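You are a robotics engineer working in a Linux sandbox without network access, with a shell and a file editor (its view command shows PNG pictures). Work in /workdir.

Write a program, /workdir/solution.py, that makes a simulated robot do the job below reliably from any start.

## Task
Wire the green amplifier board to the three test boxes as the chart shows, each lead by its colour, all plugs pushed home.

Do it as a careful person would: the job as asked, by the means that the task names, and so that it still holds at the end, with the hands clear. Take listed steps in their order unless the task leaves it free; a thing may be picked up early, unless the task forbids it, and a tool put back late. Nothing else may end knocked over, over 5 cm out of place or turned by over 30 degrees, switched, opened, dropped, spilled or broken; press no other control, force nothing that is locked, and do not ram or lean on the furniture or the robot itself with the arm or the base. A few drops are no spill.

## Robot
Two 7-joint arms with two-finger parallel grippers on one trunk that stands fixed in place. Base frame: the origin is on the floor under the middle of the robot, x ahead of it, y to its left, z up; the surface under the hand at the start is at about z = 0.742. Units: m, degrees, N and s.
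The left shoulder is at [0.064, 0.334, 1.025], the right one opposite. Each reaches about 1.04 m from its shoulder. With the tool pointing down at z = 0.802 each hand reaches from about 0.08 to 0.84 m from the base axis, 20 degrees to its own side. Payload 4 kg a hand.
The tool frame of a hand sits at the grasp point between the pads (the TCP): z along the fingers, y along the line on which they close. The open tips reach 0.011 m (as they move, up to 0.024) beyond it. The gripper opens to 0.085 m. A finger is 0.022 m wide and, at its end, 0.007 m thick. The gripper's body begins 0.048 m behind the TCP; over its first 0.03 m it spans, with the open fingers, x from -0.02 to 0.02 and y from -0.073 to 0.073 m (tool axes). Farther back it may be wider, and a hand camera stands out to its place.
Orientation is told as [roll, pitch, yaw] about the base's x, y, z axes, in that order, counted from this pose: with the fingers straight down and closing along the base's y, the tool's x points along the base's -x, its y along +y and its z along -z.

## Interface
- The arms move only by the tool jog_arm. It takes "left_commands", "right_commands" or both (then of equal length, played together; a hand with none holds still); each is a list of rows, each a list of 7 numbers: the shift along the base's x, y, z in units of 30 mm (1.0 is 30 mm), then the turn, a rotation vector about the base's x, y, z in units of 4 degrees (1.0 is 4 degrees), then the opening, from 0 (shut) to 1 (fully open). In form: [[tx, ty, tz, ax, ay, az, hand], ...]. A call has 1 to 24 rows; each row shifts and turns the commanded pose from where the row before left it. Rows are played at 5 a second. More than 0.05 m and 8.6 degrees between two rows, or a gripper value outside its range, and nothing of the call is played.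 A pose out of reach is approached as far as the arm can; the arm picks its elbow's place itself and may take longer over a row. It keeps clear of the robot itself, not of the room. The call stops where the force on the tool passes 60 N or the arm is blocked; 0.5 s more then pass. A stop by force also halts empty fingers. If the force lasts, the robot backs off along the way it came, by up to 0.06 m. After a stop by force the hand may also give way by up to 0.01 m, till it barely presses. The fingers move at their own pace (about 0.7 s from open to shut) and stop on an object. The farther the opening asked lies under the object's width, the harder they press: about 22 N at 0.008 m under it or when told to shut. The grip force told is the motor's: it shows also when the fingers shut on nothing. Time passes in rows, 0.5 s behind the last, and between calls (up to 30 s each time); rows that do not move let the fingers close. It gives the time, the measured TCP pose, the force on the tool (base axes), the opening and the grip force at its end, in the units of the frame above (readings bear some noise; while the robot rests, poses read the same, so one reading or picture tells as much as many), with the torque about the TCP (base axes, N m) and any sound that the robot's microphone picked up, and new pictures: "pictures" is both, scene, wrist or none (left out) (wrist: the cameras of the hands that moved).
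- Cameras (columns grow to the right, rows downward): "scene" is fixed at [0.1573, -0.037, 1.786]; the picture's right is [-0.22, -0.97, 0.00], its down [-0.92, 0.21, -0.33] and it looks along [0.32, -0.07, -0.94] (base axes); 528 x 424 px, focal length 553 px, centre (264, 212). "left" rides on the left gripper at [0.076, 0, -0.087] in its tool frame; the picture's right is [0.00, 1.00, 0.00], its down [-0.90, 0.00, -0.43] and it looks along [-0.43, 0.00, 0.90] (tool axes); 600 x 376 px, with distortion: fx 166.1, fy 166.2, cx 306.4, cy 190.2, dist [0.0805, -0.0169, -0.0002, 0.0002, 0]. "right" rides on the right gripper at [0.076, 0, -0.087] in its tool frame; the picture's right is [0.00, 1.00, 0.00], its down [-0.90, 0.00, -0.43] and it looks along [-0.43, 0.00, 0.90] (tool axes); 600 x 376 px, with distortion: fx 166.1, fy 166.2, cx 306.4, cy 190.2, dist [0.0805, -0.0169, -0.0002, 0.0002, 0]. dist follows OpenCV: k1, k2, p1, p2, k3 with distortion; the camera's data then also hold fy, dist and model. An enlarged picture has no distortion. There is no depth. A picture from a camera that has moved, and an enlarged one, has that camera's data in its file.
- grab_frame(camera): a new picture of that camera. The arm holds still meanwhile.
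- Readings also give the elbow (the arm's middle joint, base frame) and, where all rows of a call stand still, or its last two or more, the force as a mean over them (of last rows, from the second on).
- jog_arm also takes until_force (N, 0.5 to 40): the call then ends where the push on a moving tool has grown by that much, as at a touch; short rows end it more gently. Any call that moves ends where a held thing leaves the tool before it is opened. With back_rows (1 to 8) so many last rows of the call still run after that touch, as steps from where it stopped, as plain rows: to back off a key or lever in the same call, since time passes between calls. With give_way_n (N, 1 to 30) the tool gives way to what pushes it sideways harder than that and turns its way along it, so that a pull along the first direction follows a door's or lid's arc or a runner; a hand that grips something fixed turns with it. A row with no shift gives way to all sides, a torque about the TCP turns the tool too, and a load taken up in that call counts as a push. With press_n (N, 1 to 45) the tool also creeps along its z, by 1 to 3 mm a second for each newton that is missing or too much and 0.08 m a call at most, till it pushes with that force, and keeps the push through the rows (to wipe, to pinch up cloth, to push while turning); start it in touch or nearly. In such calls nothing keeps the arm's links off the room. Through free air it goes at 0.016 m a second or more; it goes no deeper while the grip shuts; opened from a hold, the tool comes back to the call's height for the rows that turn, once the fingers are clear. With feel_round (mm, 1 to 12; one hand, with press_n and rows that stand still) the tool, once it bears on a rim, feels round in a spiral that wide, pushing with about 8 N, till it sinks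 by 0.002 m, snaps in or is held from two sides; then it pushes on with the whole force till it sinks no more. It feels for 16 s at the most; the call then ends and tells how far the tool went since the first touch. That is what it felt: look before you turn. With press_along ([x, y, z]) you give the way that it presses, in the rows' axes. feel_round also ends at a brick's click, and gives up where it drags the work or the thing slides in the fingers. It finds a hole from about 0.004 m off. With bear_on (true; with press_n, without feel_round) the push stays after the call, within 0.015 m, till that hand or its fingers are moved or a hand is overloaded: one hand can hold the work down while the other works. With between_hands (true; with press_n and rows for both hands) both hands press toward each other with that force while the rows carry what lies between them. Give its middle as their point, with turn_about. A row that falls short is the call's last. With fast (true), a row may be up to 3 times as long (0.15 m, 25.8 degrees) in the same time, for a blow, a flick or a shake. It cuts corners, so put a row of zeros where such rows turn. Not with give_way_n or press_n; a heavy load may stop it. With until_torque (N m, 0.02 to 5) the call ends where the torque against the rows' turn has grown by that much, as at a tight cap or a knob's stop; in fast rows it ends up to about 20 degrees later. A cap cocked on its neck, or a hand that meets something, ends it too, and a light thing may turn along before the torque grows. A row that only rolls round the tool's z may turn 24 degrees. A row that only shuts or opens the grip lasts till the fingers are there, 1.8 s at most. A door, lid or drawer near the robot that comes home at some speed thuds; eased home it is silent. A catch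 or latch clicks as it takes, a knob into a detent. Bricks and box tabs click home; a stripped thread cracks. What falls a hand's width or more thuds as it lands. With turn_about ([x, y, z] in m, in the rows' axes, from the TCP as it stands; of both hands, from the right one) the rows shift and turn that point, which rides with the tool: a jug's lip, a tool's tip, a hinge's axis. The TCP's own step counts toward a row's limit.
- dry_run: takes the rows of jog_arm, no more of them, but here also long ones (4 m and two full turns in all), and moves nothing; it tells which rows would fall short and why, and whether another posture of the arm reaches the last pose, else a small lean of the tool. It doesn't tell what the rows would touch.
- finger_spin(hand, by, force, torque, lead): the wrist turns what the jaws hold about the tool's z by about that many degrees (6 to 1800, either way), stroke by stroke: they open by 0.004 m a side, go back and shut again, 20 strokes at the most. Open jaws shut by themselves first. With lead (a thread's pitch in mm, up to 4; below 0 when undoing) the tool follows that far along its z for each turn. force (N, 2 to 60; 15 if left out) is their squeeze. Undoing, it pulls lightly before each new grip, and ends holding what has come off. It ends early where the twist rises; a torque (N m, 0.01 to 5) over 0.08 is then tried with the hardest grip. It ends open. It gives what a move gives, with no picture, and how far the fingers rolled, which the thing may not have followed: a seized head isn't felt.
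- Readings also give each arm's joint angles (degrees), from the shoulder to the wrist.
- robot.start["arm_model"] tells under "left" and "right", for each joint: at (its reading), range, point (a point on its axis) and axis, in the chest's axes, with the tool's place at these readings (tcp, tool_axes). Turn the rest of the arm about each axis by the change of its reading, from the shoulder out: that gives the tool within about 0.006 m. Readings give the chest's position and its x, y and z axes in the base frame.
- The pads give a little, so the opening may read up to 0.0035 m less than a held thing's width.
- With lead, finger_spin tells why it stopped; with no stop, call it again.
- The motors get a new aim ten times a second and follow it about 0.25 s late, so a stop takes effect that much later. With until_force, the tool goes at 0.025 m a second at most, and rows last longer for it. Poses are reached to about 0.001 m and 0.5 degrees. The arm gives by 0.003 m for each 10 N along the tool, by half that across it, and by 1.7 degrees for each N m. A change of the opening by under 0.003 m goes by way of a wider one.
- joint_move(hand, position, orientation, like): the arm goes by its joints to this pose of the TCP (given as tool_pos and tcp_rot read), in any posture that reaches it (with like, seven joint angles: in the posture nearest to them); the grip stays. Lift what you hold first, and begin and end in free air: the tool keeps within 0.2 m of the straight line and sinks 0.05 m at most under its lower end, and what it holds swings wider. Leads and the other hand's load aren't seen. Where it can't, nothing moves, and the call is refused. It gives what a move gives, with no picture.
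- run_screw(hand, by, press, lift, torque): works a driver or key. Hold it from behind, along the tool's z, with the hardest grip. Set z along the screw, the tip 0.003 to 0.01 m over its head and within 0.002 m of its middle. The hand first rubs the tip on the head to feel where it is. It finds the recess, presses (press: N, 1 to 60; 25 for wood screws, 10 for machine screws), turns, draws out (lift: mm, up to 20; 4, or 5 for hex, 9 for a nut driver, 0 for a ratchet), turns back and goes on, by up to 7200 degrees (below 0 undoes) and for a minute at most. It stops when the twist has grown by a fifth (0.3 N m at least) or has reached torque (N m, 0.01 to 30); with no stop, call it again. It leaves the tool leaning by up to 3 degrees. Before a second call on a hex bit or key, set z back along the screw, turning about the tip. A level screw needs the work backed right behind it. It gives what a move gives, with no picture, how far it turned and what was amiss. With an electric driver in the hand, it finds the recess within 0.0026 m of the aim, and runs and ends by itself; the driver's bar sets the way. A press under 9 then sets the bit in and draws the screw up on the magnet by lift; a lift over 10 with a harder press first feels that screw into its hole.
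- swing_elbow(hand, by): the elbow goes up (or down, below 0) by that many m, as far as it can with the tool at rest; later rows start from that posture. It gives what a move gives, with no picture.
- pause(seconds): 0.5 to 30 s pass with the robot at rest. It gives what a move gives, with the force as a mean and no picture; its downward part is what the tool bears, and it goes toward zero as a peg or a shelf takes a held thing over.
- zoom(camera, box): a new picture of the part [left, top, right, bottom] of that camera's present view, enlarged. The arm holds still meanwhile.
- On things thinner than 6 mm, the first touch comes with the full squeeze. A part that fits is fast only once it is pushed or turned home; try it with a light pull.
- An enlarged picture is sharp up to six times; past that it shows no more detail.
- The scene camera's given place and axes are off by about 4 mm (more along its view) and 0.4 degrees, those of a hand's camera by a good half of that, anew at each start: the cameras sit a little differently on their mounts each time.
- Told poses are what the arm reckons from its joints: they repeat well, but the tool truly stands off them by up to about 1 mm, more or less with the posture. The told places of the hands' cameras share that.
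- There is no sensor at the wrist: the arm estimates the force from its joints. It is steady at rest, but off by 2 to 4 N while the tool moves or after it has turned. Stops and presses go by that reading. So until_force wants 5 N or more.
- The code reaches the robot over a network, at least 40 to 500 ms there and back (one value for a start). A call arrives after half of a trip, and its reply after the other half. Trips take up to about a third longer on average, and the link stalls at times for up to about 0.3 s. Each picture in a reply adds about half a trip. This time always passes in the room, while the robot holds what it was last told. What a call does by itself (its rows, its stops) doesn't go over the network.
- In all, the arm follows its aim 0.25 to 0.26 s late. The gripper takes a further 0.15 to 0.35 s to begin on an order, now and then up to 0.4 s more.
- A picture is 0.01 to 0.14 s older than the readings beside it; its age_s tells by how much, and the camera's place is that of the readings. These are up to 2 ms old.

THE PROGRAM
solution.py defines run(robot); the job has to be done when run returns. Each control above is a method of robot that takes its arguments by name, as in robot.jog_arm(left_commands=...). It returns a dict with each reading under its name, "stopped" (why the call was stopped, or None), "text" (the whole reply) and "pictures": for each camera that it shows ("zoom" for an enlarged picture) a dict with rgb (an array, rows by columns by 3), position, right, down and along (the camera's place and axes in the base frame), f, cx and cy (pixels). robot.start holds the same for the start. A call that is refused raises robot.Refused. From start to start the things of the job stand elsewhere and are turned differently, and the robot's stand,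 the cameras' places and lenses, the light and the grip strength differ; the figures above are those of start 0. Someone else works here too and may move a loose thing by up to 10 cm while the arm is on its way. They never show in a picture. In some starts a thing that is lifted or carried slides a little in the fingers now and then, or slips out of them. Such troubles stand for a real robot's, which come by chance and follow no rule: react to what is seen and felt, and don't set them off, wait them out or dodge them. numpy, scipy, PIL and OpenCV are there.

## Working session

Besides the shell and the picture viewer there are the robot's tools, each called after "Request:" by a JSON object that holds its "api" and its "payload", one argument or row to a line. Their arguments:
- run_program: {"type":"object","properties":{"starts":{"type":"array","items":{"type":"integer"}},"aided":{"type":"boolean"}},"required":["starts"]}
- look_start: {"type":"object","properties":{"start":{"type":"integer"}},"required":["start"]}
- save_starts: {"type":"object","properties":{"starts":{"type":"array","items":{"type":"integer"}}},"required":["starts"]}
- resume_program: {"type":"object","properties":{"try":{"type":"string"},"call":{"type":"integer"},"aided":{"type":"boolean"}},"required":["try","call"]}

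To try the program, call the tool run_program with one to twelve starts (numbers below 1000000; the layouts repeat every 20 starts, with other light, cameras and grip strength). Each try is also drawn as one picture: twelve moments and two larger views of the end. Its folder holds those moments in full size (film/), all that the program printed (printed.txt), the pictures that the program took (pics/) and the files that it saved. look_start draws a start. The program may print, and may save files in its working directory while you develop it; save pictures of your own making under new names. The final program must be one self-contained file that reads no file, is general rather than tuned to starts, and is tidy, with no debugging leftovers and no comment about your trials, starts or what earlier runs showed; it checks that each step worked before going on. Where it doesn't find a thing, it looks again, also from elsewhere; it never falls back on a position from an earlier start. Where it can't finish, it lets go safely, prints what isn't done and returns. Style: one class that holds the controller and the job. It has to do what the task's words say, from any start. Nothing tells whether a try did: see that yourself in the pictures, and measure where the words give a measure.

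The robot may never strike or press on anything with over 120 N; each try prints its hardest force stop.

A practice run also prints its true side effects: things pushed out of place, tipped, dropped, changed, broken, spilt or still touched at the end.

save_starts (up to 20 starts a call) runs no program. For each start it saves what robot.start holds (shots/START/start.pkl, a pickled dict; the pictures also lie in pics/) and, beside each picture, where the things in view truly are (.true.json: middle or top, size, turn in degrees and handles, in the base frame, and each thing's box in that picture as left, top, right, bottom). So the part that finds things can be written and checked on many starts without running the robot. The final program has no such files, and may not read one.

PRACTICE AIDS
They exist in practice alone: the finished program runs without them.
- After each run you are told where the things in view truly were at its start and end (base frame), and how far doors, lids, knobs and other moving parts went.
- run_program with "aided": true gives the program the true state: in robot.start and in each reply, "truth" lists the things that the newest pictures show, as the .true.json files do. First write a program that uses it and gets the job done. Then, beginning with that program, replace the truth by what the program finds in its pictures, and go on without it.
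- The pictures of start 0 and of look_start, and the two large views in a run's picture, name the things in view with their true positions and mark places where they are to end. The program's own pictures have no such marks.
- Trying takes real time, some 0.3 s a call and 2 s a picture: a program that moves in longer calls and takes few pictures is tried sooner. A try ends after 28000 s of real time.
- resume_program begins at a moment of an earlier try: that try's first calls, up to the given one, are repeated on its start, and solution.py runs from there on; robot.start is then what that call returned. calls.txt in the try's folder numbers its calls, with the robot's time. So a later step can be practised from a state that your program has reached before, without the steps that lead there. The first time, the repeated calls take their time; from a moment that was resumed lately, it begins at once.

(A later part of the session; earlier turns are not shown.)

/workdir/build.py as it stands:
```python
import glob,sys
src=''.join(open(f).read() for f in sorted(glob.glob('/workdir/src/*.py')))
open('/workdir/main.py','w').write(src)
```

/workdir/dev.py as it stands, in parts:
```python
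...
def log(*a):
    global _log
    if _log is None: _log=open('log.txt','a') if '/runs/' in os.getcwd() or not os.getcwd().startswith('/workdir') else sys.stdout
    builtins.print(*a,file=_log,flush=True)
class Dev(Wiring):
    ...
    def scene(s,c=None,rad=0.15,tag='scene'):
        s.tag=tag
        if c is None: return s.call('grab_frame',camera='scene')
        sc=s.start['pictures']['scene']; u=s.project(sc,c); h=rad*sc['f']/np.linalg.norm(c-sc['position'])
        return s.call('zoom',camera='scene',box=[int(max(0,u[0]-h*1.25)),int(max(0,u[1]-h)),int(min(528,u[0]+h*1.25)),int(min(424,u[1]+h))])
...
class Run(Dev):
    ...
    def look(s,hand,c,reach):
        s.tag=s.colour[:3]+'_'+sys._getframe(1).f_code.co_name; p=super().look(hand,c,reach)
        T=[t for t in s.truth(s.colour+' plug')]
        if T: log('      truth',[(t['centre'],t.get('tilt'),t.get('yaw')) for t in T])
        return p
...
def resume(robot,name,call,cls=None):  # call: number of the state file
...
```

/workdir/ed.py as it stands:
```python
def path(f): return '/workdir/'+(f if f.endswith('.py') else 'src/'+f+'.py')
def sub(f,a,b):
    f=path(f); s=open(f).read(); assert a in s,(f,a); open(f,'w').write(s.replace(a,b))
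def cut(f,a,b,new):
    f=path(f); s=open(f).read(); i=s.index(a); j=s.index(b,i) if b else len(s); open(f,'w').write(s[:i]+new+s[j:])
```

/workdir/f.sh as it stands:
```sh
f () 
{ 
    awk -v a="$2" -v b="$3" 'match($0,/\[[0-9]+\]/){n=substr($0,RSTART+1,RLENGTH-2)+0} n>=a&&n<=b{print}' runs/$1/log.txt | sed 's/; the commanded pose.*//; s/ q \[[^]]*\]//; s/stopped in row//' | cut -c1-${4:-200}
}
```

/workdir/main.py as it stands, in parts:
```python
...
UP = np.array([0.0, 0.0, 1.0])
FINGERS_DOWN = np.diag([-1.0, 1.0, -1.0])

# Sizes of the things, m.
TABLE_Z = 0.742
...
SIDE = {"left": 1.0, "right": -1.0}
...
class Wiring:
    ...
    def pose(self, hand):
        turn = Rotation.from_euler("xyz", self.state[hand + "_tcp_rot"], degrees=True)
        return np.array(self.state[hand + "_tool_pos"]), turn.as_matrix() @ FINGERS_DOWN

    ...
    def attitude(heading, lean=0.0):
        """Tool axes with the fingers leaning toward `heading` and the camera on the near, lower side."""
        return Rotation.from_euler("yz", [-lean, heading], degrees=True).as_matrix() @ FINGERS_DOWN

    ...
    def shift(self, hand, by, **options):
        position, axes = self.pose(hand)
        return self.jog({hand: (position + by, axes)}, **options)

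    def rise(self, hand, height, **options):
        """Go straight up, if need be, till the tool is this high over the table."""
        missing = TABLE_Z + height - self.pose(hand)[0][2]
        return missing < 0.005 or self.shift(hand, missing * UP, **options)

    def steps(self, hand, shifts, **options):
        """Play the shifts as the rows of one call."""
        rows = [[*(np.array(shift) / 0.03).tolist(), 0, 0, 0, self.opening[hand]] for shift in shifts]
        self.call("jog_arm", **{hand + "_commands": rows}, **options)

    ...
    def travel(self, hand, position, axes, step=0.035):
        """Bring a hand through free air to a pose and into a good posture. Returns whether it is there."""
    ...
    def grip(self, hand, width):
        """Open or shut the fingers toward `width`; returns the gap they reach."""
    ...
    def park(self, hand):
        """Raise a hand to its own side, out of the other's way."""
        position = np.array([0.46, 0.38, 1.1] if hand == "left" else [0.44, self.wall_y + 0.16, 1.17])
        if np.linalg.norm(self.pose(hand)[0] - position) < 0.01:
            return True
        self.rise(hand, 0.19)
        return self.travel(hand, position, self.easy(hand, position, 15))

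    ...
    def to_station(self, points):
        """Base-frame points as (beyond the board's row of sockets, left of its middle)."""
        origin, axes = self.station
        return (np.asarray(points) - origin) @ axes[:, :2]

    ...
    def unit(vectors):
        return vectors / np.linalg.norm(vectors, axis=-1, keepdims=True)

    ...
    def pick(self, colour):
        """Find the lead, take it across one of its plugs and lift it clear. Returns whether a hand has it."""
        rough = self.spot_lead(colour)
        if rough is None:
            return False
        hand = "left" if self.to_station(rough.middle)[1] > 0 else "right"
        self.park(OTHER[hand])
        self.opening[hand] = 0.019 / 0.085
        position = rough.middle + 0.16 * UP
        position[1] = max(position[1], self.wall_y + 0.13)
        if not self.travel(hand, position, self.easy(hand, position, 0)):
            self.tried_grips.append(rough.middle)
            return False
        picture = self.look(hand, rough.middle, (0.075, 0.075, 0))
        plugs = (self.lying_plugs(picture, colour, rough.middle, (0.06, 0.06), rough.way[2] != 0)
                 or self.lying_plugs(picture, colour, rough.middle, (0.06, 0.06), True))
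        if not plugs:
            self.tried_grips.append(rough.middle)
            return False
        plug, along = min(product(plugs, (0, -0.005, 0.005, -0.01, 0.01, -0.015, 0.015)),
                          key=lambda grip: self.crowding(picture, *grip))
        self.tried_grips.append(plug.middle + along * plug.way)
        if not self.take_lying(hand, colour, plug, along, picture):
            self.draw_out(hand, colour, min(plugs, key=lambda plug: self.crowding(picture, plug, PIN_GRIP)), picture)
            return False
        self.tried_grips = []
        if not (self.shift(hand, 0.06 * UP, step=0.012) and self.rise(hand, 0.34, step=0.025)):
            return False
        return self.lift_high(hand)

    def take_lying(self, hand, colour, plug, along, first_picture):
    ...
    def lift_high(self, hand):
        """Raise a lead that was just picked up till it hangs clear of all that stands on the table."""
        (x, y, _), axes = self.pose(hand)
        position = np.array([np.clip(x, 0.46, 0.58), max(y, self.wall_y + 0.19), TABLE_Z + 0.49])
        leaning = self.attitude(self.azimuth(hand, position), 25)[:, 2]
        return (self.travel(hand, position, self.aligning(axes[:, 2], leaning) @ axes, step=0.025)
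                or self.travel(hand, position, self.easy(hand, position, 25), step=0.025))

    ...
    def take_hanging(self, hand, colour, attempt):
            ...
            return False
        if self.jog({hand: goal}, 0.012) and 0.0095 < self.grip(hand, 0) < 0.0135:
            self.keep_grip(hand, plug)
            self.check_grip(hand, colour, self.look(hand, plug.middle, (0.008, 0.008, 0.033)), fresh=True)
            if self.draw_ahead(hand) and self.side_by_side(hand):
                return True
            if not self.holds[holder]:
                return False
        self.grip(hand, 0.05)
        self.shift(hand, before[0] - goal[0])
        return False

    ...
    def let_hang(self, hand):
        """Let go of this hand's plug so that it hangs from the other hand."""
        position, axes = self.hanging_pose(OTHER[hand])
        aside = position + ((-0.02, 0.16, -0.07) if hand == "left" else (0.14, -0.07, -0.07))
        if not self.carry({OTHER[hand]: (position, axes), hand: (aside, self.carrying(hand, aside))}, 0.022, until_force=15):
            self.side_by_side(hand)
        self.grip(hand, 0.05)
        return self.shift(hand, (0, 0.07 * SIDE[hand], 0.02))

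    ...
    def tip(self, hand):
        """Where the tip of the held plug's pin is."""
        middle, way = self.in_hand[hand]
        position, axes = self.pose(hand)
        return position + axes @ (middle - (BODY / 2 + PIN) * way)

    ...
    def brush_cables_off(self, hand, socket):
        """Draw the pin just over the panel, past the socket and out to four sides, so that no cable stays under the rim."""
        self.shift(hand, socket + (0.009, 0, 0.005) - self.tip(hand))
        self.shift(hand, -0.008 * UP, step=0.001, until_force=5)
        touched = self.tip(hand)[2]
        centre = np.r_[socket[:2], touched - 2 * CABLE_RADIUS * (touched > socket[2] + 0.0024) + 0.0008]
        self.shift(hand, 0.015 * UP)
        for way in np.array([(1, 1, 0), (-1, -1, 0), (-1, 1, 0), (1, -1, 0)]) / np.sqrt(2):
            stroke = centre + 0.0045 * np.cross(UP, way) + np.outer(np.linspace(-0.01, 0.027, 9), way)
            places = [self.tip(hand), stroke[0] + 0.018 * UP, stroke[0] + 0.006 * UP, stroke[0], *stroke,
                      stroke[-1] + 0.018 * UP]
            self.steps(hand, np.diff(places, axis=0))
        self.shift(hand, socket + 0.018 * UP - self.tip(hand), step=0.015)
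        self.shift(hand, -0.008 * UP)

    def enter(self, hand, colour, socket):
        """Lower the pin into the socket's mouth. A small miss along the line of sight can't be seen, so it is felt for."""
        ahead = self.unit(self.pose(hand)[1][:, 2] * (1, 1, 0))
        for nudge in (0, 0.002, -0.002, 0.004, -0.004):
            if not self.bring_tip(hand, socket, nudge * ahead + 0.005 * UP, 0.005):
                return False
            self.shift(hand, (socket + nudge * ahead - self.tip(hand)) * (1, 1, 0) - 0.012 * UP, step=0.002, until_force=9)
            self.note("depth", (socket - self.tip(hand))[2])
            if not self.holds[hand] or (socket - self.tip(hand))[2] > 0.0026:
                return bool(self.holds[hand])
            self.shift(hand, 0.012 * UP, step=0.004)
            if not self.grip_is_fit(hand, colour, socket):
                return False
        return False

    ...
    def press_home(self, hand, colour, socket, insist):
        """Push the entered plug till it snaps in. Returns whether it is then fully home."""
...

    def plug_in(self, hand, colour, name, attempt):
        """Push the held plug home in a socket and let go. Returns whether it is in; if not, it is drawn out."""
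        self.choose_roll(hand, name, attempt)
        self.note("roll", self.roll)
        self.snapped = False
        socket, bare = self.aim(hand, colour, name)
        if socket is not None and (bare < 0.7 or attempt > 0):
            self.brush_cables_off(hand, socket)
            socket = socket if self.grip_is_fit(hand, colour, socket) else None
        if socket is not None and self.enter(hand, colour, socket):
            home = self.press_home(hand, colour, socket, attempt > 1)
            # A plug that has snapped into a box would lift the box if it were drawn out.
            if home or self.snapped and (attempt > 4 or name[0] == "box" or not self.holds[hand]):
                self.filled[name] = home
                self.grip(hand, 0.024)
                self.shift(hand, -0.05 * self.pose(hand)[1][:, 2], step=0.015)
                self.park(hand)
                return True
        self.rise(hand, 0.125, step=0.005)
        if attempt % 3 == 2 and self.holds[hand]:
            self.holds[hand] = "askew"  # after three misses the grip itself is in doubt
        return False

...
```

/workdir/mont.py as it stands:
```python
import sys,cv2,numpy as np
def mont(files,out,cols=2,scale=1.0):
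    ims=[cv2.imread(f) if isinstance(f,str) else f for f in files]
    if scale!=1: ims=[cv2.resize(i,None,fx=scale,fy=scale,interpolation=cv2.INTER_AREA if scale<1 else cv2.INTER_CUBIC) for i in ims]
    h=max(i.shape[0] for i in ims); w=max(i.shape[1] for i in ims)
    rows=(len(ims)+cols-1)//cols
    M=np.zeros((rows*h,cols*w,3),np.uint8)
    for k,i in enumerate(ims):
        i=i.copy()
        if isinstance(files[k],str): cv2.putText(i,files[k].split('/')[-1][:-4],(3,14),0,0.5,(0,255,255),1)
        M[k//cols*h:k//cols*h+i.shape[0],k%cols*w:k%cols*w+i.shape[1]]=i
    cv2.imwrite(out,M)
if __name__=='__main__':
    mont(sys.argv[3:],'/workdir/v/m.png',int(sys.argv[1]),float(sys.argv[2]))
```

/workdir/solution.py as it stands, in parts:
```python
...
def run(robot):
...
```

View /workdir/v/m.png

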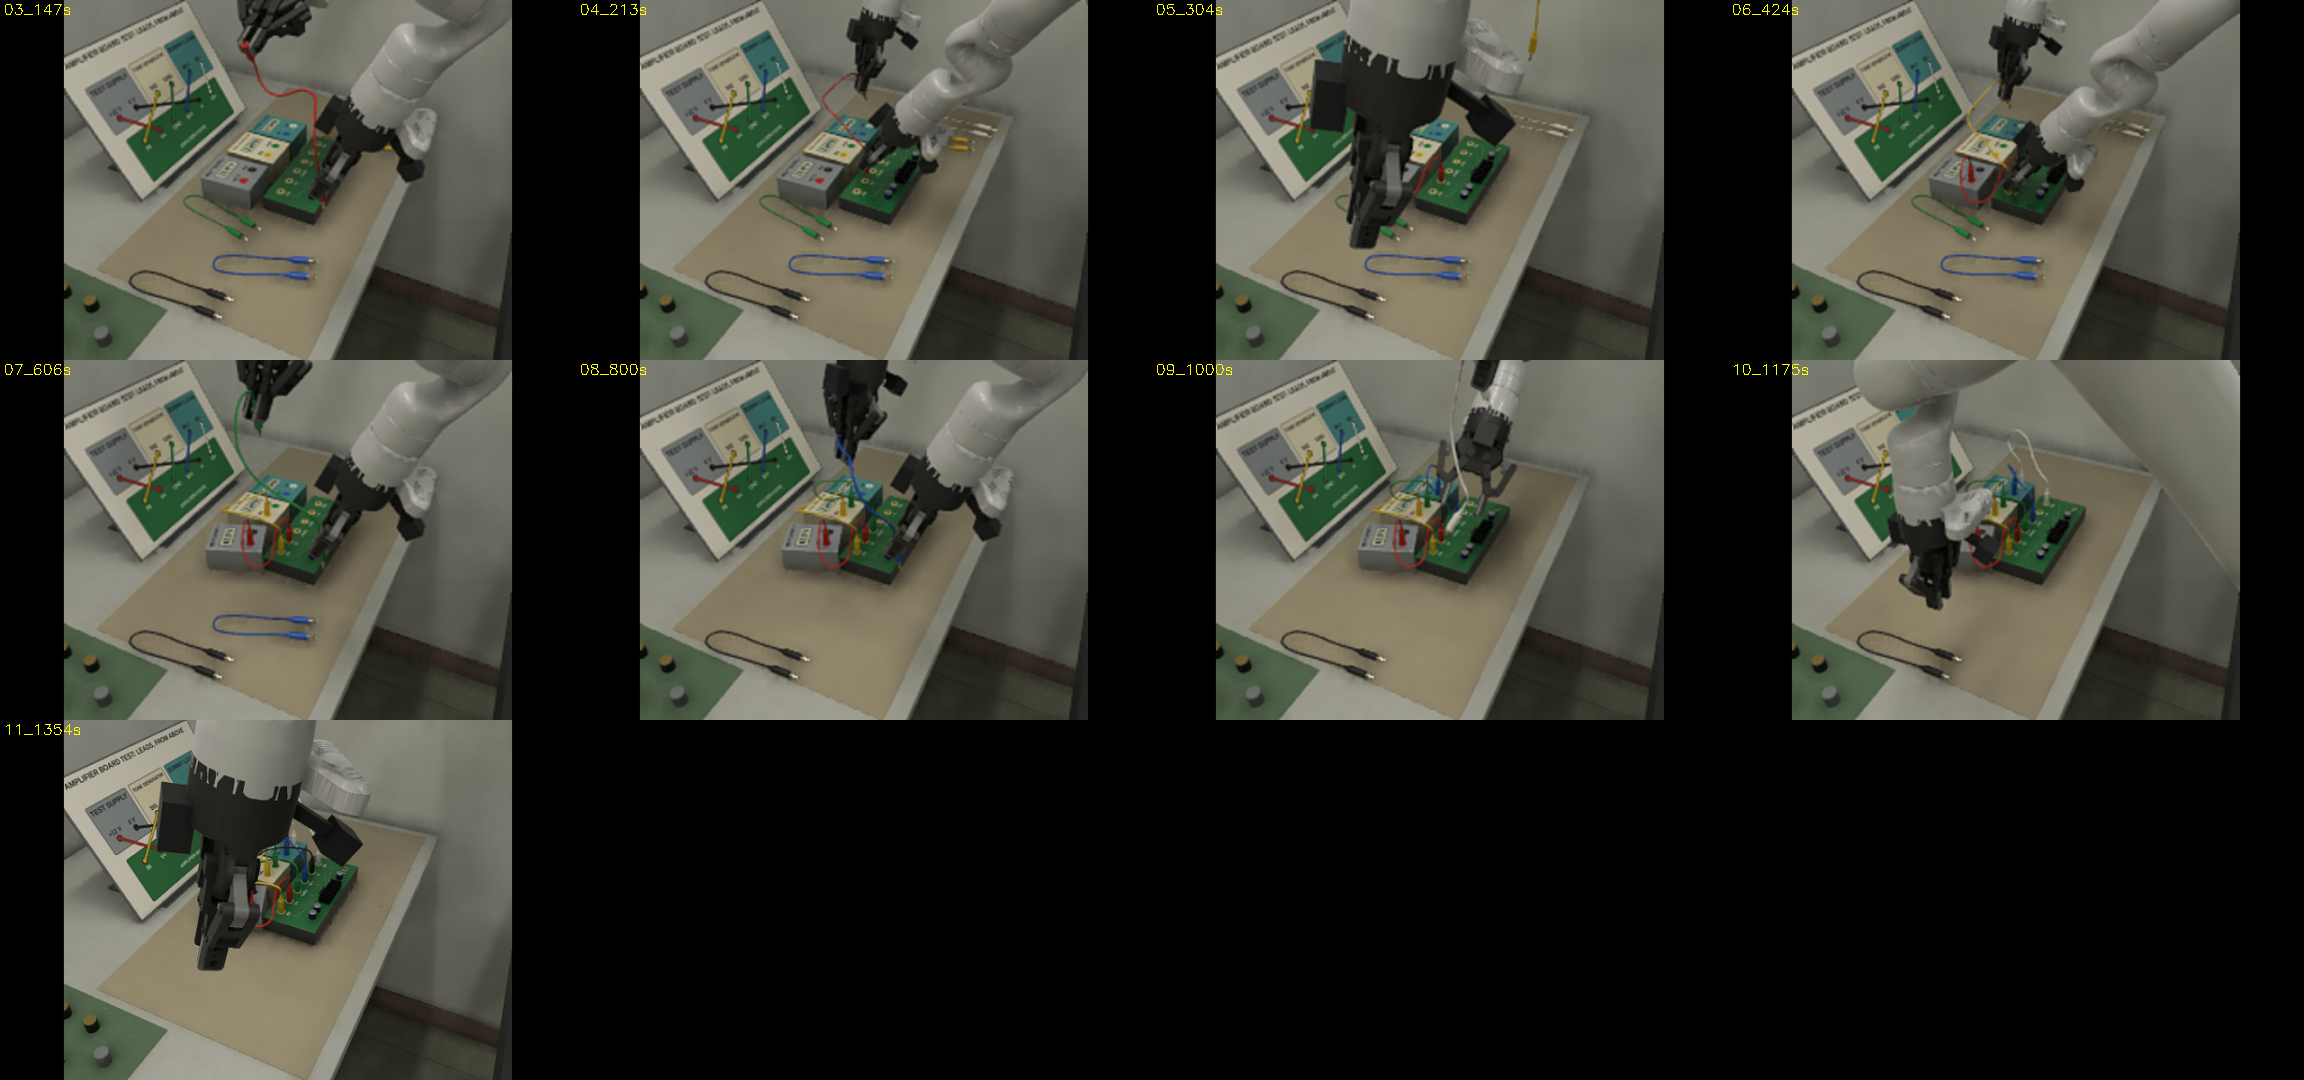

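```bash
cd /workdir && . ./f.sh; n=$(grep ">> pick \[green" runs/028_start66/log.txt | sed 's/.*\[\([0-9]*\)\]$/\1/'); f 028_start66 $n $((n+16)) 150; ls runs | grep -E "start(6|26|46)$"; python3 mont.py 3 1.0 runs/028_start66/p*gre_pick.png runs/028_start66/p*gre_take_lying.png $(ls runs/028_start66/p*gre_find_h*.png | head -1)
```

```text
  [196] t460.3 jog_arm r [0.4415, -0.3626, 1.1698] [0.2, -15.1, 28.6] F [-2.0, 0.1, -1.4] gap 0.0239 
<< plug_in True cpu 2.8
NOTE [196] STEP yellow second True {'left': None, 'right': None}
>> pick [green] [196]
<< spot_lead Plug(0.54,[0.6307 0.0537 0.748 ],[ 0.971 -0.24   0.   ]) cpu 19.5
  [197] t483.0 jog_arm l [0.6307, 0.0535, 0.9085] [0.0, -0.1, 6.5] F [-0.2, 0.1, -0.1] gap 0.0188 
  [198] pic p045_gre_pick left
  [199] t492.8 jog_arm l [0.6099, 0.0956, 0.8921] [-0.2, 10.2, 167.5] F [0.4, -3.2, 1.8] gap 0.0188 
  [200] t494.7 jog_arm l [0.6222, 0.0919, 0.8245] [0.0, 9.8, 166.8] F [-0.2, -2.3, 0.0] gap 0.0188 
  [201] pic p046_gre_take_lying left
NOTE [201] lying Plug(0.52,[0.6401 0.0887 0.748 ],[ 0.973 -0.23   0.   ]) -0.0050
  [202] t497.5 jog_arm l [0.6286, 0.0921, 0.7897] [0.0, 9.7, 167.3] F [-0.5, -0.9, 1.5] gap 0.0188 
  [203] t499.3 jog_arm l [0.6317, 0.09, 0.7687] [0.0, 10.3, 167.3] F [-1.1, 0.0, -0.6] gap 0.0188 
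  [204] t500.7 jog_arm l [0.6314, 0.0899, 0.7697] [0.0, 10.3, 167.3] F [-1.3, 0.2, -0.6] gap 0.012 
  [205] t502.6 jog_arm l [0.6312, 0.0897, 0.8293] [0.0, 10.3, 167.3] F [0.7, 1.3, -2.6] gap 0.012 
  [206] t506.3 jog_arm l [0.6312, 0.0904, 1.0812] [0.0, 10.3, 167.3] F [-0.2, 1.1, 0.3] gap 0.012 
  [207] t508.6 jog_arm l [0.5806, 0.0897, 1.2319] [5.5, 24.5, 168.0] F [-0.1, 0.5, -0.2] gap 0.012 
<< pick True cpu 23.9
NOTE [207] STEP green pick True {'left': 'across', 'right': None}
>> take_hanging [right green 0] [207]
  [208] t514.2 jog_arm l [0.5299, 0.0705, 1.2564] [-8.5, -58.6, 15.3] F [3.0, 2.2, -2.0] gap 0.012 
  [209] t515.1 jog_arm l [0.5277, 0.0697, 1.2573] [-0.4, -60.1, 3.5] F [2.9, 3.4, -1.8] gap 0.012 
  [210] t517.6 jog_arm r [0.4407, -0.3629, 1.1699] [0.2, -15.1, 28.6] F [-1.0, 0.4, -0.5] gap 0.0056 
  [211] t521.0 jog_arm r [0.6072, 0.0128, 1.0111] [-0.2, -35.2, 104.8] F [-0.2, 1.0, 0.2] gap 0.0056 
  [212] pic p047_gre_find_hanging right
025_start46
```

View /workdir/v/m.png

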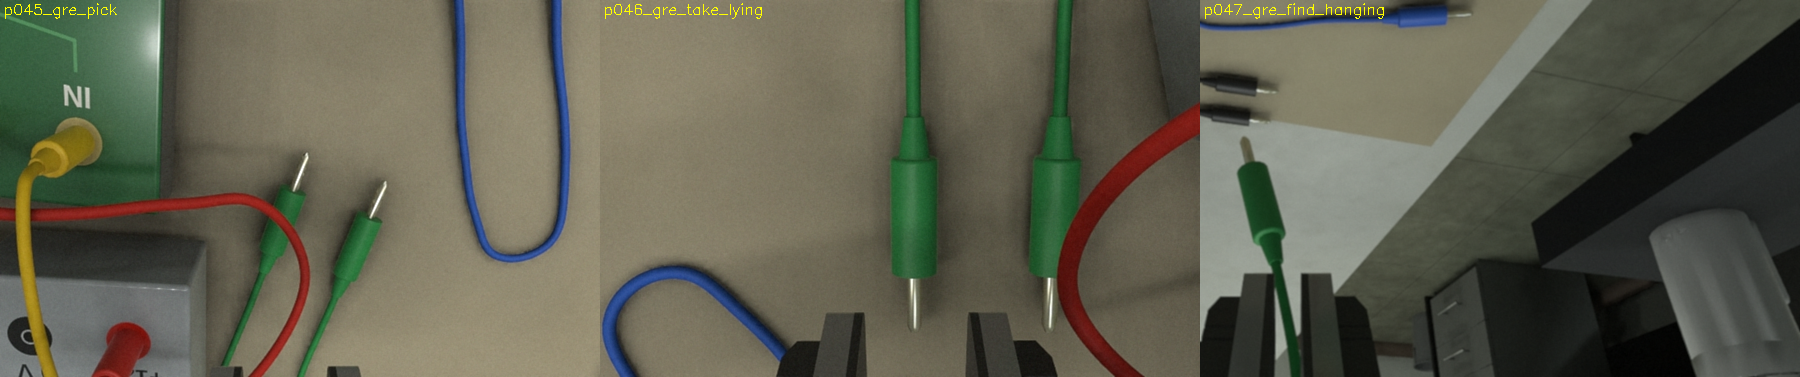

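```bash
cd /workdir && python3 - <<'E'
import re,glob,subprocess
out=[]
for f in sorted(glob.glob('runs/02[78]_*/log.txt')):
    pics=[]; 
    for l in open(f):
        m=re.search(r'pic (p\d+_\w+)',l)
        if m: pics.append(f[:-7]+m[1]+'.png')
        m=re.search(r'pressed 21 (\S+) False',l)
        if m: out.append((f[5:16],m[1],pics[-1])); pend=len(pics)
for o in out: print(o[0],o[1],o[2].split('/')[-1])
fs=[]
for o in out:
    n=int(re.search(r'/p(\d+)_',o[2])[1]); d=o[2].rsplit('/',1)[0]
    fs+=[o[2],glob.glob(f'{d}/p{n+1:03d}_*.png')[0]]
subprocess.run(['python3','mont.py','6','0.55']+fs)
E
```

```text
027_start57 0.0151 p083_blu_grip_is_fit.png
027_start57 0.0160 p087_blu_grip_is_fit.png
027_start57 0.0157 p095_blu_grip_is_fit.png
027_start68 0.0164 p050_yel_grip_is_fit.png
028_start61 0.0148 p090_whi_aim.png
028_start64 0.0162 p062_gre_aim.png
028_start64 0.0164 p133_bla_aim.png
028_start66 0.0165 p090_whi_grip_is_fit.png
028_start73 0.0144 p105_bla_aim.png
028_start78 0.0144 p111_bla_aim.png
```

View /workdir/v/m.png

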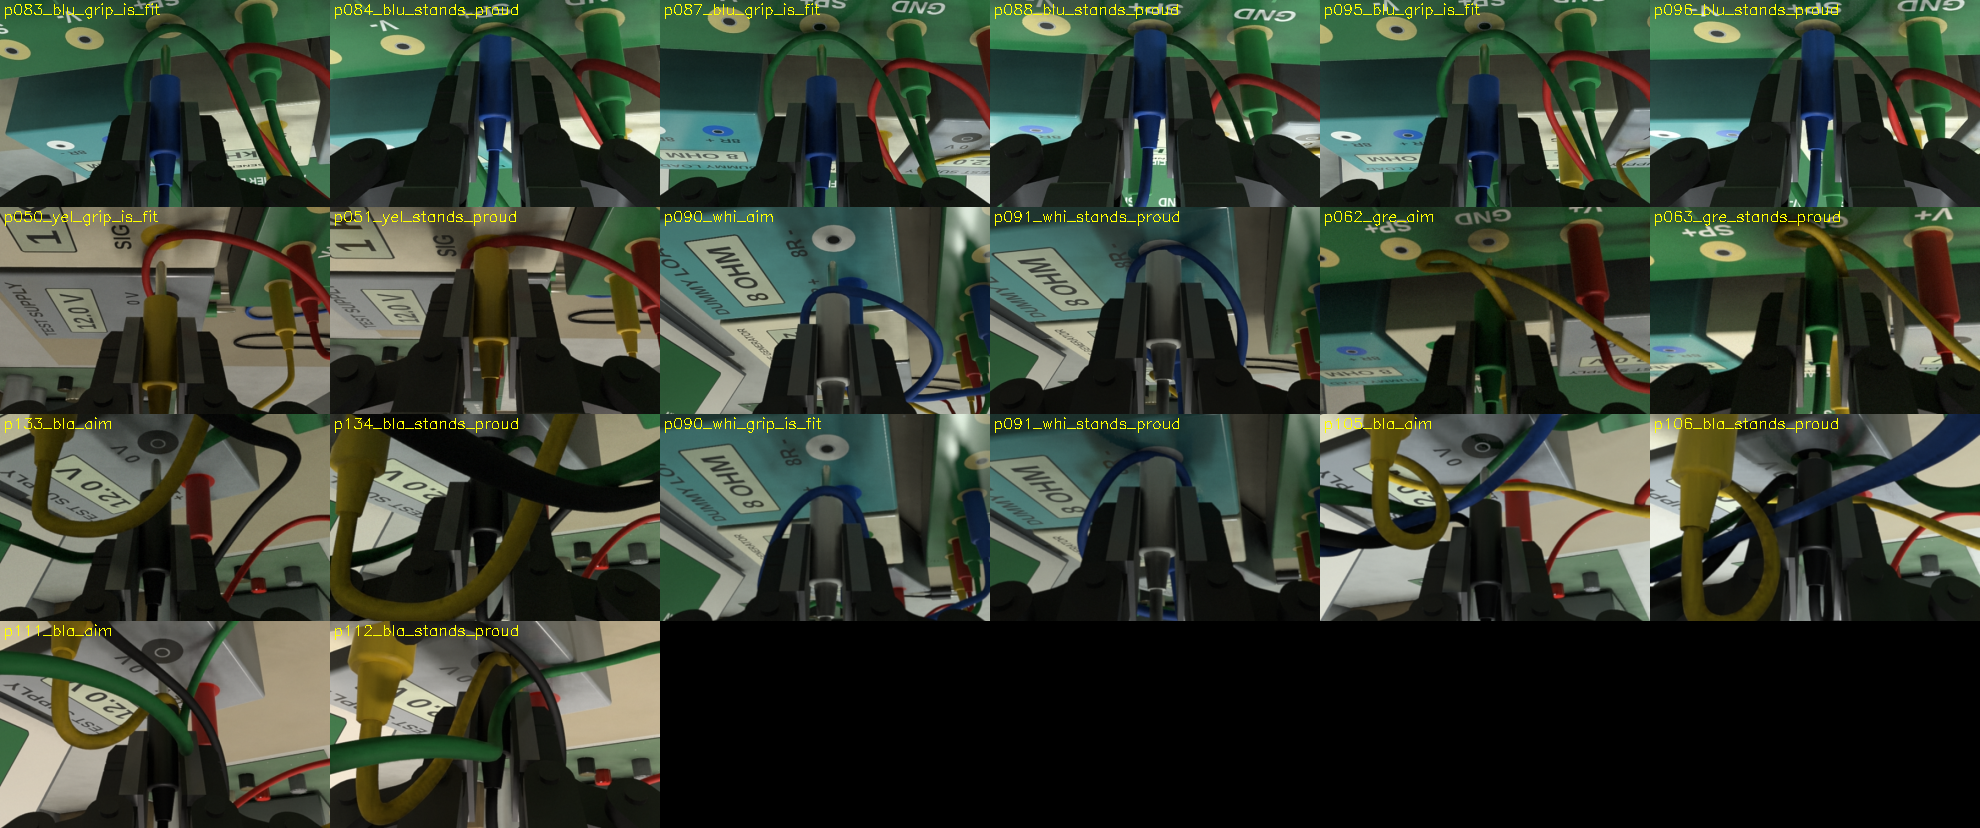

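```bash
cd /workdir && PYTHONPATH=. python3 - <<'E'
from ed import *
sub('10_head','''FINGERS_DOWN = np.diag([-1.0, 1.0, -1.0])
''','''FINGERS_DOWN = np.diag([-1.0, 1.0, -1.0])
DIAGONALS = np.array([(1, 1, 0), (-1, -1, 0), (-1, 1, 0), (1, -1, 0)]) / np.sqrt(2)
''')
sub('80_plug','''for way in np.array([(1, 1, 0), (-1, -1, 0), (-1, 1, 0), (1, -1, 0)]) / np.sqrt(2):''','for way in DIAGONALS:')
sub('80_plug','''    def enter(self, hand, colour, socket):''','''    def shed_cables(self, hand, socket):
        """Swing the plug low over the socket to four sides, so that a cable that its rim has pushed down slips off."""
        swings = [share * 0.011 * way for way in DIAGONALS for share in (1, 1, 0, -1, -1)]
        self.steps(hand, [socket + 0.005 * UP - self.tip(hand), *swings])

    def enter(self, hand, colour, socket):''')
sub('80_plug','''        for nudge in (0, 0.002, -0.002, 0.004, -0.004):
''','''        if len(self.filled) > 1:
            self.shed_cables(hand, socket)
        for nudge in (0, 0.002, -0.002, 0.004, -0.004):
''')
sub('80_plug','''                self.grip(hand, 0.024)
                self.shift(hand, -0.05 * self.pose(hand)[1][:, 2], step=0.015)
                self.park(hand)
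                return True
''','''                self.leave_plug(hand, name)
                return True
''')
sub('80_plug','''    def plug_in(self, hand, colour, name, attempt):''','''    def leave_plug(self, hand, name):
        """Let go of a plug that stands in a socket, and take the hand away."""
        axes = self.pose(hand)[1]
        self.grip(hand, 0.024)
        self.shift(hand, -0.047 * axes[:, 2], step=0.015)
        # At the leftmost box socket the hand stands along the lead's own arch, which would hook on its knuckle.
        if name == ("box", 0):
            self.shift(hand, -0.06 * axes[:, 1], step=0.015)
        self.park(hand)

    def plug_in(self, hand, colour, name, attempt):''')
sub('80_plug','''        self.grip(hand, 0.024)
        self.shift(hand, -0.05 * axes[:, 2], step=0.015)
        return False
''','''        self.leave_plug(hand, name)
        return False
''')
sub('60_pick','''        if not (self.shift(hand, 0.06 * UP, step=0.012) and self.rise(hand, 0.34, step=0.025)):
            return False
        return self.lift_high(hand)
''','''        # Wired leads loop out to the left; a hand beside them steps away first, lest its knuckle lift one.
        beyond, left = self.to_station(plug.middle)
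        if self.filled and beyond > -0.08 and 0.14 < left < 0.26:
            self.steps(hand, [0.008 * UP] + [(0, 0.0125, 0)] * int(min(5, (0.29 - left) / 0.0125)))
        return self.shift(hand, 0.06 * UP, step=0.012) and self.rise(hand, 0.34, step=0.025) and self.lift_high(hand)
''')
sub('70_take','''        self.grip(hand, 0.05)
        return self.shift(hand, (0, 0.07 * SIDE[hand], 0.02))
''','''        back = 0.06 * (self.holds[hand] == "askew") * self.unit(self.pose(hand)[1][:, 2] * (1, 1, 0))
        self.grip(hand, 0.05)
        self.steps(hand, [-back / 2] * 2 + [(0, 0.025 * SIDE[hand], 0.007)] * 3)
        if self.grip(hand, 0.005) > 0.008:
            self.holds[hand] = "askew"
        return not self.holds[hand]
''')
sub('70_take','''        """Let go of this hand's plug so that it hangs from the other hand."""''','''        """Let go of this hand's plug so that it hangs from the other hand. Returns whether it has left the fingers."""''')
E
python3 build.py; grep -n "p090_whi_aim\|p090_whi_grip\|p105_bla_aim\|p062_gre_aim\|p133_bla_aim" runs/028_start{61,66,73,64}/log.txt | cut -c1-90
cat > solution.py <<'E'
import sys; sys.path.insert(0,'/workdir')
from dev import *
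def run(robot):
    w=resume(robot,'028_start66',204); h='left'; w.colour='green'
    c=w.pose(h)[0]+(0,-0.05,0.05); w.scene(c,0.13)
    left=w.to_station(w.pose(h)[0])[1]; log(w.to_station(w.pose(h)[0]))
    w.steps(h, [0.008 * UP] + [(0, 0.0125, 0)] * int(min(5, (0.29 - left) / 0.0125))); w.scene(c,0.13)
    w.shift(h, 0.06 * UP, step=0.012); w.scene(c,0.13)
    w.rise(h, 0.34, step=0.025); w.scene(c,0.13)
E
```

```text
runs/028_start61/log.txt:715:  [422] pic p090_whi_aim right
runs/028_start66/log.txt:729:  [434] pic p090_whi_grip_is_fit right
runs/028_start73/log.txt:871:  [514] pic p105_bla_aim right
runs/028_start64/log.txt:423:  [260] pic p062_gre_aim left
runs/028_start64/log.txt:984:  [598] pic p133_bla_aim right
```

Request:
{"api": "resume_program", "payload": {
  "try": "028_start66",
  "call": 204
}}

```text
start 66: the program ran to its end; ended at 508 s after 7 calls; force stops 0; side effects: rig green lead a is still touched; picture: runs/031_start66/film.png
truly, at the start (base frame, m): red test lead middle [0.734, -0.316, 0.744]; red plug middle [0.643, -0.282, 0.747], turned 80.0 degrees; red plug middle [0.637, -0.317, 0.747], turned 80.0 degrees; black test lead middle [0.684, 0.248, 0.744]; black plug middle [0.589, 0.261, 0.747], turned 93.0 degrees; black plug middle [0.59, 0.225, 0.747], turned 93.0 degrees; yellow test lead middle [0.563, -0.303, 0.744]; yellow plug middle [0.466, -0.31, 0.747], turned 105.0 degrees; yellow plug middle [0.475, -0.344, 0.747], turned 105.0 degrees; green test lead middle [0.725, 0.051, 0.744]; green plug middle [0.637, 0.089, 0.747], turned 77.0 degrees; green plug middle [0.628, 0.054, 0.747], turned 77.0 degrees; blue test lead middle [0.582, 0.145, 0.744]; blue plug middle [0.486, 0.13, 0.747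], turned 109.0 degrees; blue plug middle [0.498, 0.096, 0.747], turned 109.0 degrees; white test lead middle [0.535, -0.412, 0.744]
truly, at the end (base frame, m): red test lead middle [0.631, 0.012, 0.83]; red plug middle [0.6, -0.063, 0.789], turned -179.0 degrees; red plug middle [0.67, -0.002, 0.809], turned 130.0 degrees; black test lead middle [0.684, 0.248, 0.744]; black plug middle [0.589, 0.261, 0.747], turned 93.0 degrees; black plug middle [0.59, 0.225, 0.747], turned 93.0 degrees; yellow test lead middle [0.671, -0.033, 0.851]; yellow plug middle [0.601, -0.025, 0.789], turned 175.0 degrees; yellow plug middle [0.67, -0.101, 0.809], turned 170.0 degrees; green test lead middle [0.713, 0.156, 0.945]; green plug middle [0.636, 0.152, 1.062], turned 77.0 degrees; green plug middle [0.731, 0.165, 0.785], turned -127.0 degrees; blue test lead middle [0.582, 0.145, 0.744]; blue plug middle [0.486, 0.13, 0.747], turned 109.0 degrees; blue plug middle [0.498, 0.096, 0.747], turned 109.0 degrees; white test lead middle [0.535, -0.412, 0.744]
```

```bash
cd /workdir; . ./f.sh; head -1 runs/031_start66/log.txt; f 031_start66 0 300 150; r=runs/031_start66; python3 mont.py 4 0.9 $r/p0*.png
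```

```text
  [205] pic p047_scene scene
  [205] pic p047_scene scene
[0.0277 0.21  ]
  [206] t501.6 jog_arm l [0.6314, 0.1532, 0.7761] [0.0, 10.4, 167.2] F [2.6, -1.1, -2.0] gap 0.012 
  [207] pic p048_scene scene
  [208] t503.9 jog_arm l [0.6317, 0.1522, 0.8363] [-0.1, 10.3, 167.1] F [1.5, -1.5, -2.8] gap 0.012 
  [209] pic p049_scene scene
  [210] t507.2 jog_arm l [0.6316, 0.1528, 1.0827] [-0.2, 10.3, 167.1] F [1.0, 0.1, -1.7] gap 0.012 
  [211] pic p050_scene scene
```

View /workdir/v/m.png

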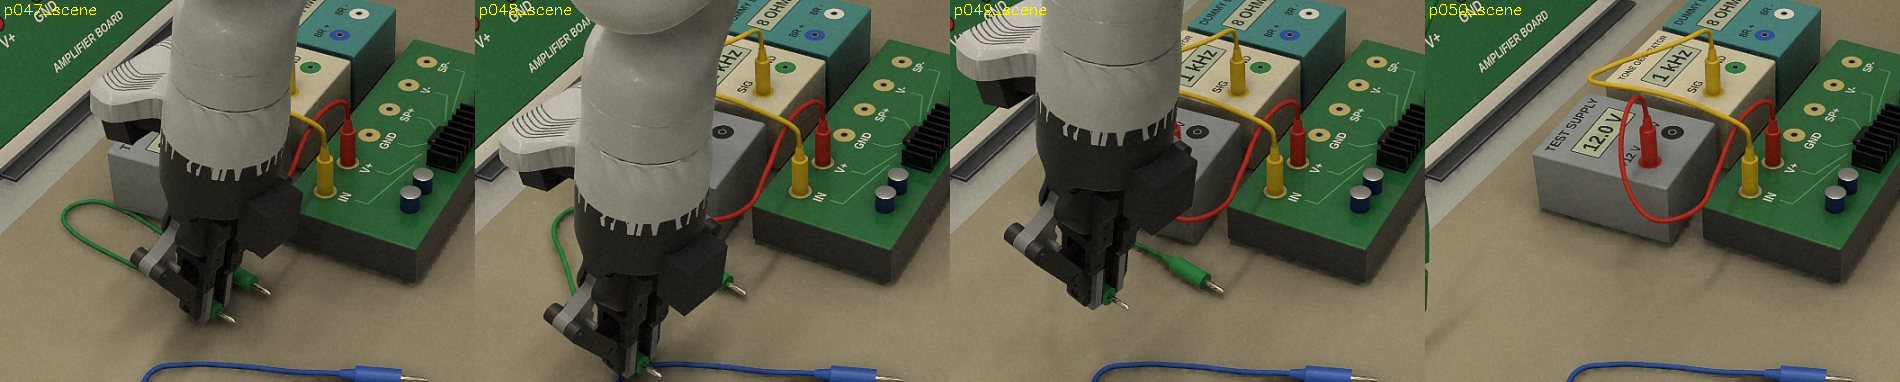

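```bash
cd /workdir && cat > solution.py <<'E'
import sys; sys.path.insert(0,'/workdir')
from dev import *
def run(robot):
    t=robot.start['clock']
    name,call,colour,sock={1:('028_start78',547,'black',('box',1)),2:('028_start61',422,'white',('box',5)),3:('028_start73',514,'black',('box',1))}[int(open('/workdir/v/which').read())]
    w=resume(robot,name,call); h='right'; w.colour=colour; s=w.sockets[sock]
    w.shed_cables(h,s); w.look(h,s+0.03*UP,(0.01,0.01,0.036))
    w.shed_cables=lambda *a:None
    w.snapped=False
    if w.enter(h,colour,s): print(w.press_home(h,colour,s,False))
E
echo 1 > v/which
```

```text
(no output)
```

Request:
{"api": "resume_program", "payload": {
  "try": "028_start78",
  "call": 547
}}

```text
start 78: the program crashed; ended at 1170 s after 3 calls; force stops 0; side effects: rig black lead a is still touched; picture: runs/032_start78/film.png
truly, at the start (base frame, m): red test lead middle [0.58, -0.281, 0.744]; red plug middle [0.505, -0.222, 0.747], turned 63.0 degrees; red plug middle [0.489, -0.254, 0.747], turned 63.0 degrees; black test lead middle [0.616, 0.224, 0.744]; black plug middle [0.52, 0.214, 0.747], turned 106.0 degrees; black plug middle [0.53, 0.18, 0.747], turned 106.0 degrees; yellow test lead middle [0.74, -0.275, 0.744]; yellow plug middle [0.646, -0.298, 0.747], turned 115.0 degrees; yellow plug middle [0.662, -0.331, 0.747], turned 115.0 degrees; green test lead middle [0.594, 0.038, 0.744]; green plug middle [0.509, 0.084, 0.747], turned 72.0 degrees; green plug middle [0.498, 0.049, 0.747], turned 72.0 degrees; blue test lead middle [0.789, 0.16, 0.744]; blue plug middle [0.707, 0.21, 0.747], turned 69.0 degrees; blue plug middle [0.694, 0.177, 0.747], turned 69.0 degrees; white test lead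 middle [0.678, -0.372, 0.744]
truly, at the end (base frame, m): red test lead middle [0.673, 0.06, 0.836]; red plug middle [0.621, -0.012, 0.789], turned -176.0 degrees; red plug middle [0.728, 0.044, 0.809], turned 128.0 degrees; black test lead middle [0.697, -0.038, 0.835]; black plug middle [0.729, 0.007, 0.828], turned 55.0 degrees; black plug middle [0.635, -0.124, 0.797], turned 121.0 degrees; yellow test lead middle [0.692, 0.014, 0.836]; yellow plug middle [0.616, 0.026, 0.789], turned -163.0 degrees; yellow plug middle [0.72, -0.051, 0.809], turned 152.0 degrees; green test lead middle [0.693, -0.034, 0.835]; green plug middle [0.625, -0.05, 0.789], turned 100.0 degrees; green plug middle [0.72, -0.089, 0.809], turned 59.0 degrees; blue test lead middle [0.701, -0.114, 0.825]; blue plug middle [0.72, -0.143, 0.809], turned 90.0 degrees; blue plug middle [0.63, -0.087, 0.789], turned 76.0 degrees; white test lead middle [0.692, -0.129, 0.84]
Traceback (most recent call last):
  File "solution.py", line 10, in run
    if w.enter(h,colour,s): print(w.press_home(h,colour,s,False))
       ~~~~~~~^^^^^^^^^^^^
  File "/workdir/main.py", line 1227, in enter
    if not self.bring_tip(hand, socket, nudge * ahead + 0.005 * UP, 0.005):
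           ~~~~~~~~~~~~~~^^^^^^^^^^^^^^^^^^^^^^^^^^^^^^^^^^^^^^^^^^^^^^^^^
  File "/workdir/main.py", line 1137, in bring_tip
    return self.carry(goals, step)
           ~~~~~~~~~~^^^^^^^^^^^^^
  File "/workdir/main.py", line 249, in carry
    if not self.jog(dict(zip(goals, poses)), step, **options):
           ~~~~~~~~^^^^^^^^^^^^^^^^^^^^^^^^^^^^^^^^^^^^^^^^^^
  File "/workdir/dev.py", line 65, in jog
    r=super().jog(goals,*a,**k)
  File "/workdir/main.py", line 236, in jog
    if self.call("jog_arm", **commands, **options)["stopped"]:
       ~~~~~~~~~^^^^^^^^^^^^^^^^^^^^^^^^^^^^^^^^^^
  File "/workdir/dev.py", line 55, in call
    s.dump()
    ~~~~~~^^
  File "/workdir/dev.py", line 69, in dump
    pickle.dump({k:v for k,v in s.__dict__.items() if k not in('robot','state','overview','start','chain')},open(f'state{s.ncall:04d}.pk','wb'))
    ~~~~~~~~~~~^^^^^^^^^^^^^^^^^^^^^^^^^^^^^^^^^^^^^^^^^^^^^^^^^^^^^^^^^^^^^^^^^^^^^^^^^^^^^^^^^^^^^^^^^^^^^^^^^^^^^^^^^^^^^^^^^^^^^^^^^^^^^^^^^
AttributeError: Can't get local object 'run.<locals>.<lambda>'
```

```bash
cd /workdir; echo 2 > v/which
```

```text
(no output)
```

Request:
{"api": "resume_program", "payload": {
  "try": "028_start61",
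  "call": 422
}}

```text
start 61: the program crashed; ended at 1042 s after 3 calls; force stops 0; side effects: rig white lead a is still touched; rig white lead b is still touched; rig blue lead is still touched; picture: runs/033_start61/film.png
truly, at the start (base frame, m): red test lead middle [0.557, -0.318, 0.744]; red plug middle [0.462, -0.301, 0.747], turned 91.0 degrees; red plug middle [0.462, -0.337, 0.747], turned 91.0 degrees; black test lead middle [0.625, 0.192, 0.744]; black plug middle [0.544, 0.245, 0.747], turned 67.0 degrees; black plug middle [0.53, 0.212, 0.747], turned 67.0 degrees; yellow test lead middle [0.576, -0.403, 0.744]; yellow plug middle [0.482, -0.383, 0.747], turned 90.0 degrees; yellow plug middle [0.481, -0.419, 0.747], turned 90.0 degrees; green test lead middle [0.772, 0.1, 0.744]; green plug middle [0.677, 0.087, 0.747], turned 108.0 degrees; green plug middle [0.688, 0.053, 0.747], turned 108.0 degrees; blue test lead middle [0.538, 0.152, 0.744]; blue plug middle [0.442, 0.151, 0.747], turned 101.0 degrees; blue plug middle [0.449, 0.116, 0.747], turned 101.0 degrees; white test lead middle [0.653, -0.445, 0.744]
truly, at the end (base frame, m): red test lead middle [0.637, 0.007, 0.824]; red plug middle [0.6, -0.063, 0.789], turned 173.0 degrees; red plug middle [0.67, -0.009, 0.809], turned 139.0 degrees; black test lead middle [0.625, 0.192, 0.744]; black plug middle [0.544, 0.245, 0.747], turned 67.0 degrees; black plug middle [0.53, 0.212, 0.747], turned 67.0 degrees; yellow test lead middle [0.665, -0.054, 0.825]; yellow plug middle [0.67, -0.101, 0.809], turned 134.0 degrees; yellow plug middle [0.6, -0.025, 0.789], turned 170.0 degrees; green test lead middle [0.638, -0.082, 0.87]; green plug middle [0.6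, -0.101, 0.789], turned 114.0 degrees; green plug middle [0.67, -0.139, 0.809], turned 66.0 degrees; blue test lead middle [0.656, -0.198, 0.844]; blue plug middle [0.6, -0.139, 0.789], turned 130.0 degrees; blue plug middle [0.67, -0.193, 0.809], turned 54.0 degrees; white test lead middle [0.662, -0.153, 0.92]
Traceback (most recent call last):
  File "solution.py", line 10, in run
    if w.enter(h,colour,s): print(w.press_home(h,colour,s,False))
       ~~~~~~~^^^^^^^^^^^^
  File "/workdir/main.py", line 1227, in enter
    if not self.bring_tip(hand, socket, nudge * ahead + 0.005 * UP, 0.005):
           ~~~~~~~~~~~~~~^^^^^^^^^^^^^^^^^^^^^^^^^^^^^^^^^^^^^^^^^^^^^^^^^
  File "/workdir/main.py", line 1137, in bring_tip
    return self.carry(goals, step)
           ~~~~~~~~~~^^^^^^^^^^^^^
  File "/workdir/main.py", line 249, in carry
    if not self.jog(dict(zip(goals, poses)), step, **options):
           ~~~~~~~~^^^^^^^^^^^^^^^^^^^^^^^^^^^^^^^^^^^^^^^^^^
  File "/workdir/dev.py", line 65, in jog
    r=super().jog(goals,*a,**k)
  File "/workdir/main.py", line 236, in jog
    if self.call("jog_arm", **commands, **options)["stopped"]:
       ~~~~~~~~~^^^^^^^^^^^^^^^^^^^^^^^^^^^^^^^^^^
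  File "/workdir/dev.py", line 55, in call
    s.dump()
    ~~~~~~^^
  File "/workdir/dev.py", line 69, in dump
    pickle.dump({k:v for k,v in s.__dict__.items() if k not in('robot','state','overview','start','chain')},open(f'state{s.ncall:04d}.pk','wb'))
    ~~~~~~~~~~~^^^^^^^^^^^^^^^^^^^^^^^^^^^^^^^^^^^^^^^^^^^^^^^^^^^^^^^^^^^^^^^^^^^^^^^^^^^^^^^^^^^^^^^^^^^^^^^^^^^^^^^^^^^^^^^^^^^^^^^^^^^^^^^^^
AttributeError: Can't get local object 'run.<locals>.<lambda>'
```

```bash
cd /workdir; . ./f.sh; for r in 032_start78 033_start61; do f $r 0 700 150; done; python3 mont.py 4 0.8 runs/03[23]*/p*.png
```

```text
  [548] t1168.7 jog_arm r [0.726, 0.0013, 0.8528] [0.8, -35.9, 59.5] F [-1.1, 0.0, 0.0] gap 0.012 
  [549] pic p112_bla_run right
  [550] t1170.3 jog_arm r [0.7262, 0.0013, 0.8529] [0.9, -35.9, 59.4] F [0.4, -0.3, -0.6] gap 0.012 
  [423] t1040.9 jog_arm r [0.668, -0.2395, 0.8536] [-0.4, -33.9, 77.7] F [0.7, -0.3, 0.5] gap 0.0116 
  [424] pic p091_whi_run right
  [425] t1042.2 jog_arm l [0.6196, -0.1226, 0.9877] [-0.3, -15.1, -5.8] F [2.6, 1.9, 1.1] gap 0.0116 
  [425] t1042.2 jog_arm r [0.6682, -0.237, 0.8523] [-0.3, -34.0, 77.7] F [0.8, 0.4, 1.1] gap 0.0116 
```

View /workdir/v/m.png

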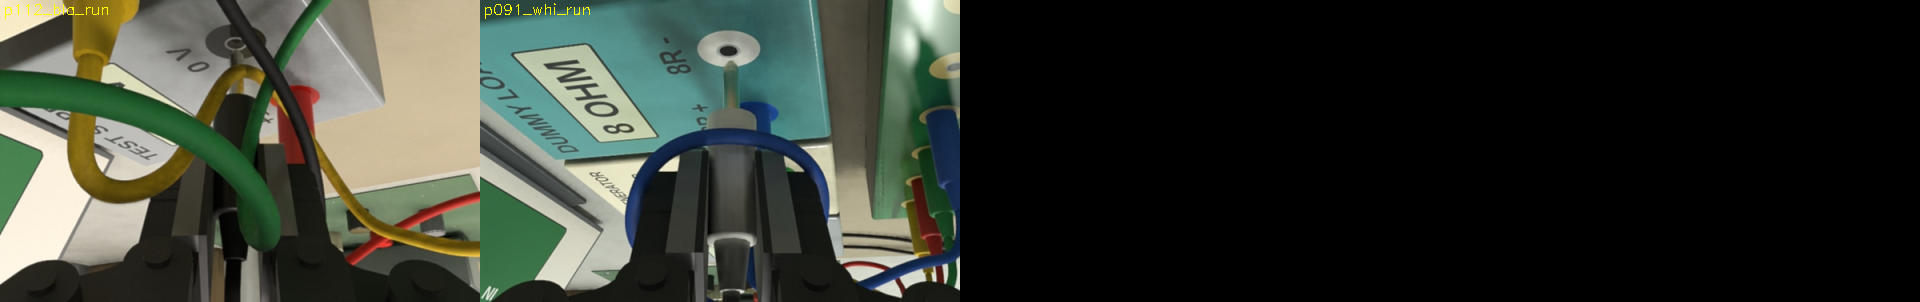

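```bash
cd /workdir && cat > solution.py <<'E'
import sys; sys.path.insert(0,'/workdir')
from dev import *
def run(robot):
    w=resume(robot,'028_start78',547); h='right'; w.colour='black'; s=w.sockets['box',1]
    c=(s+w.sockets['board',4])/2+0.04*UP
    w.scene(c,0.12)
    p=w.sockets['board',4]+(-0.12,0.08,0.12); w.travel('left',p,w.attitude(-20,45)); w.look('left',c,(0.08,0.1,0.06))
E
```

```text
(no output)
```

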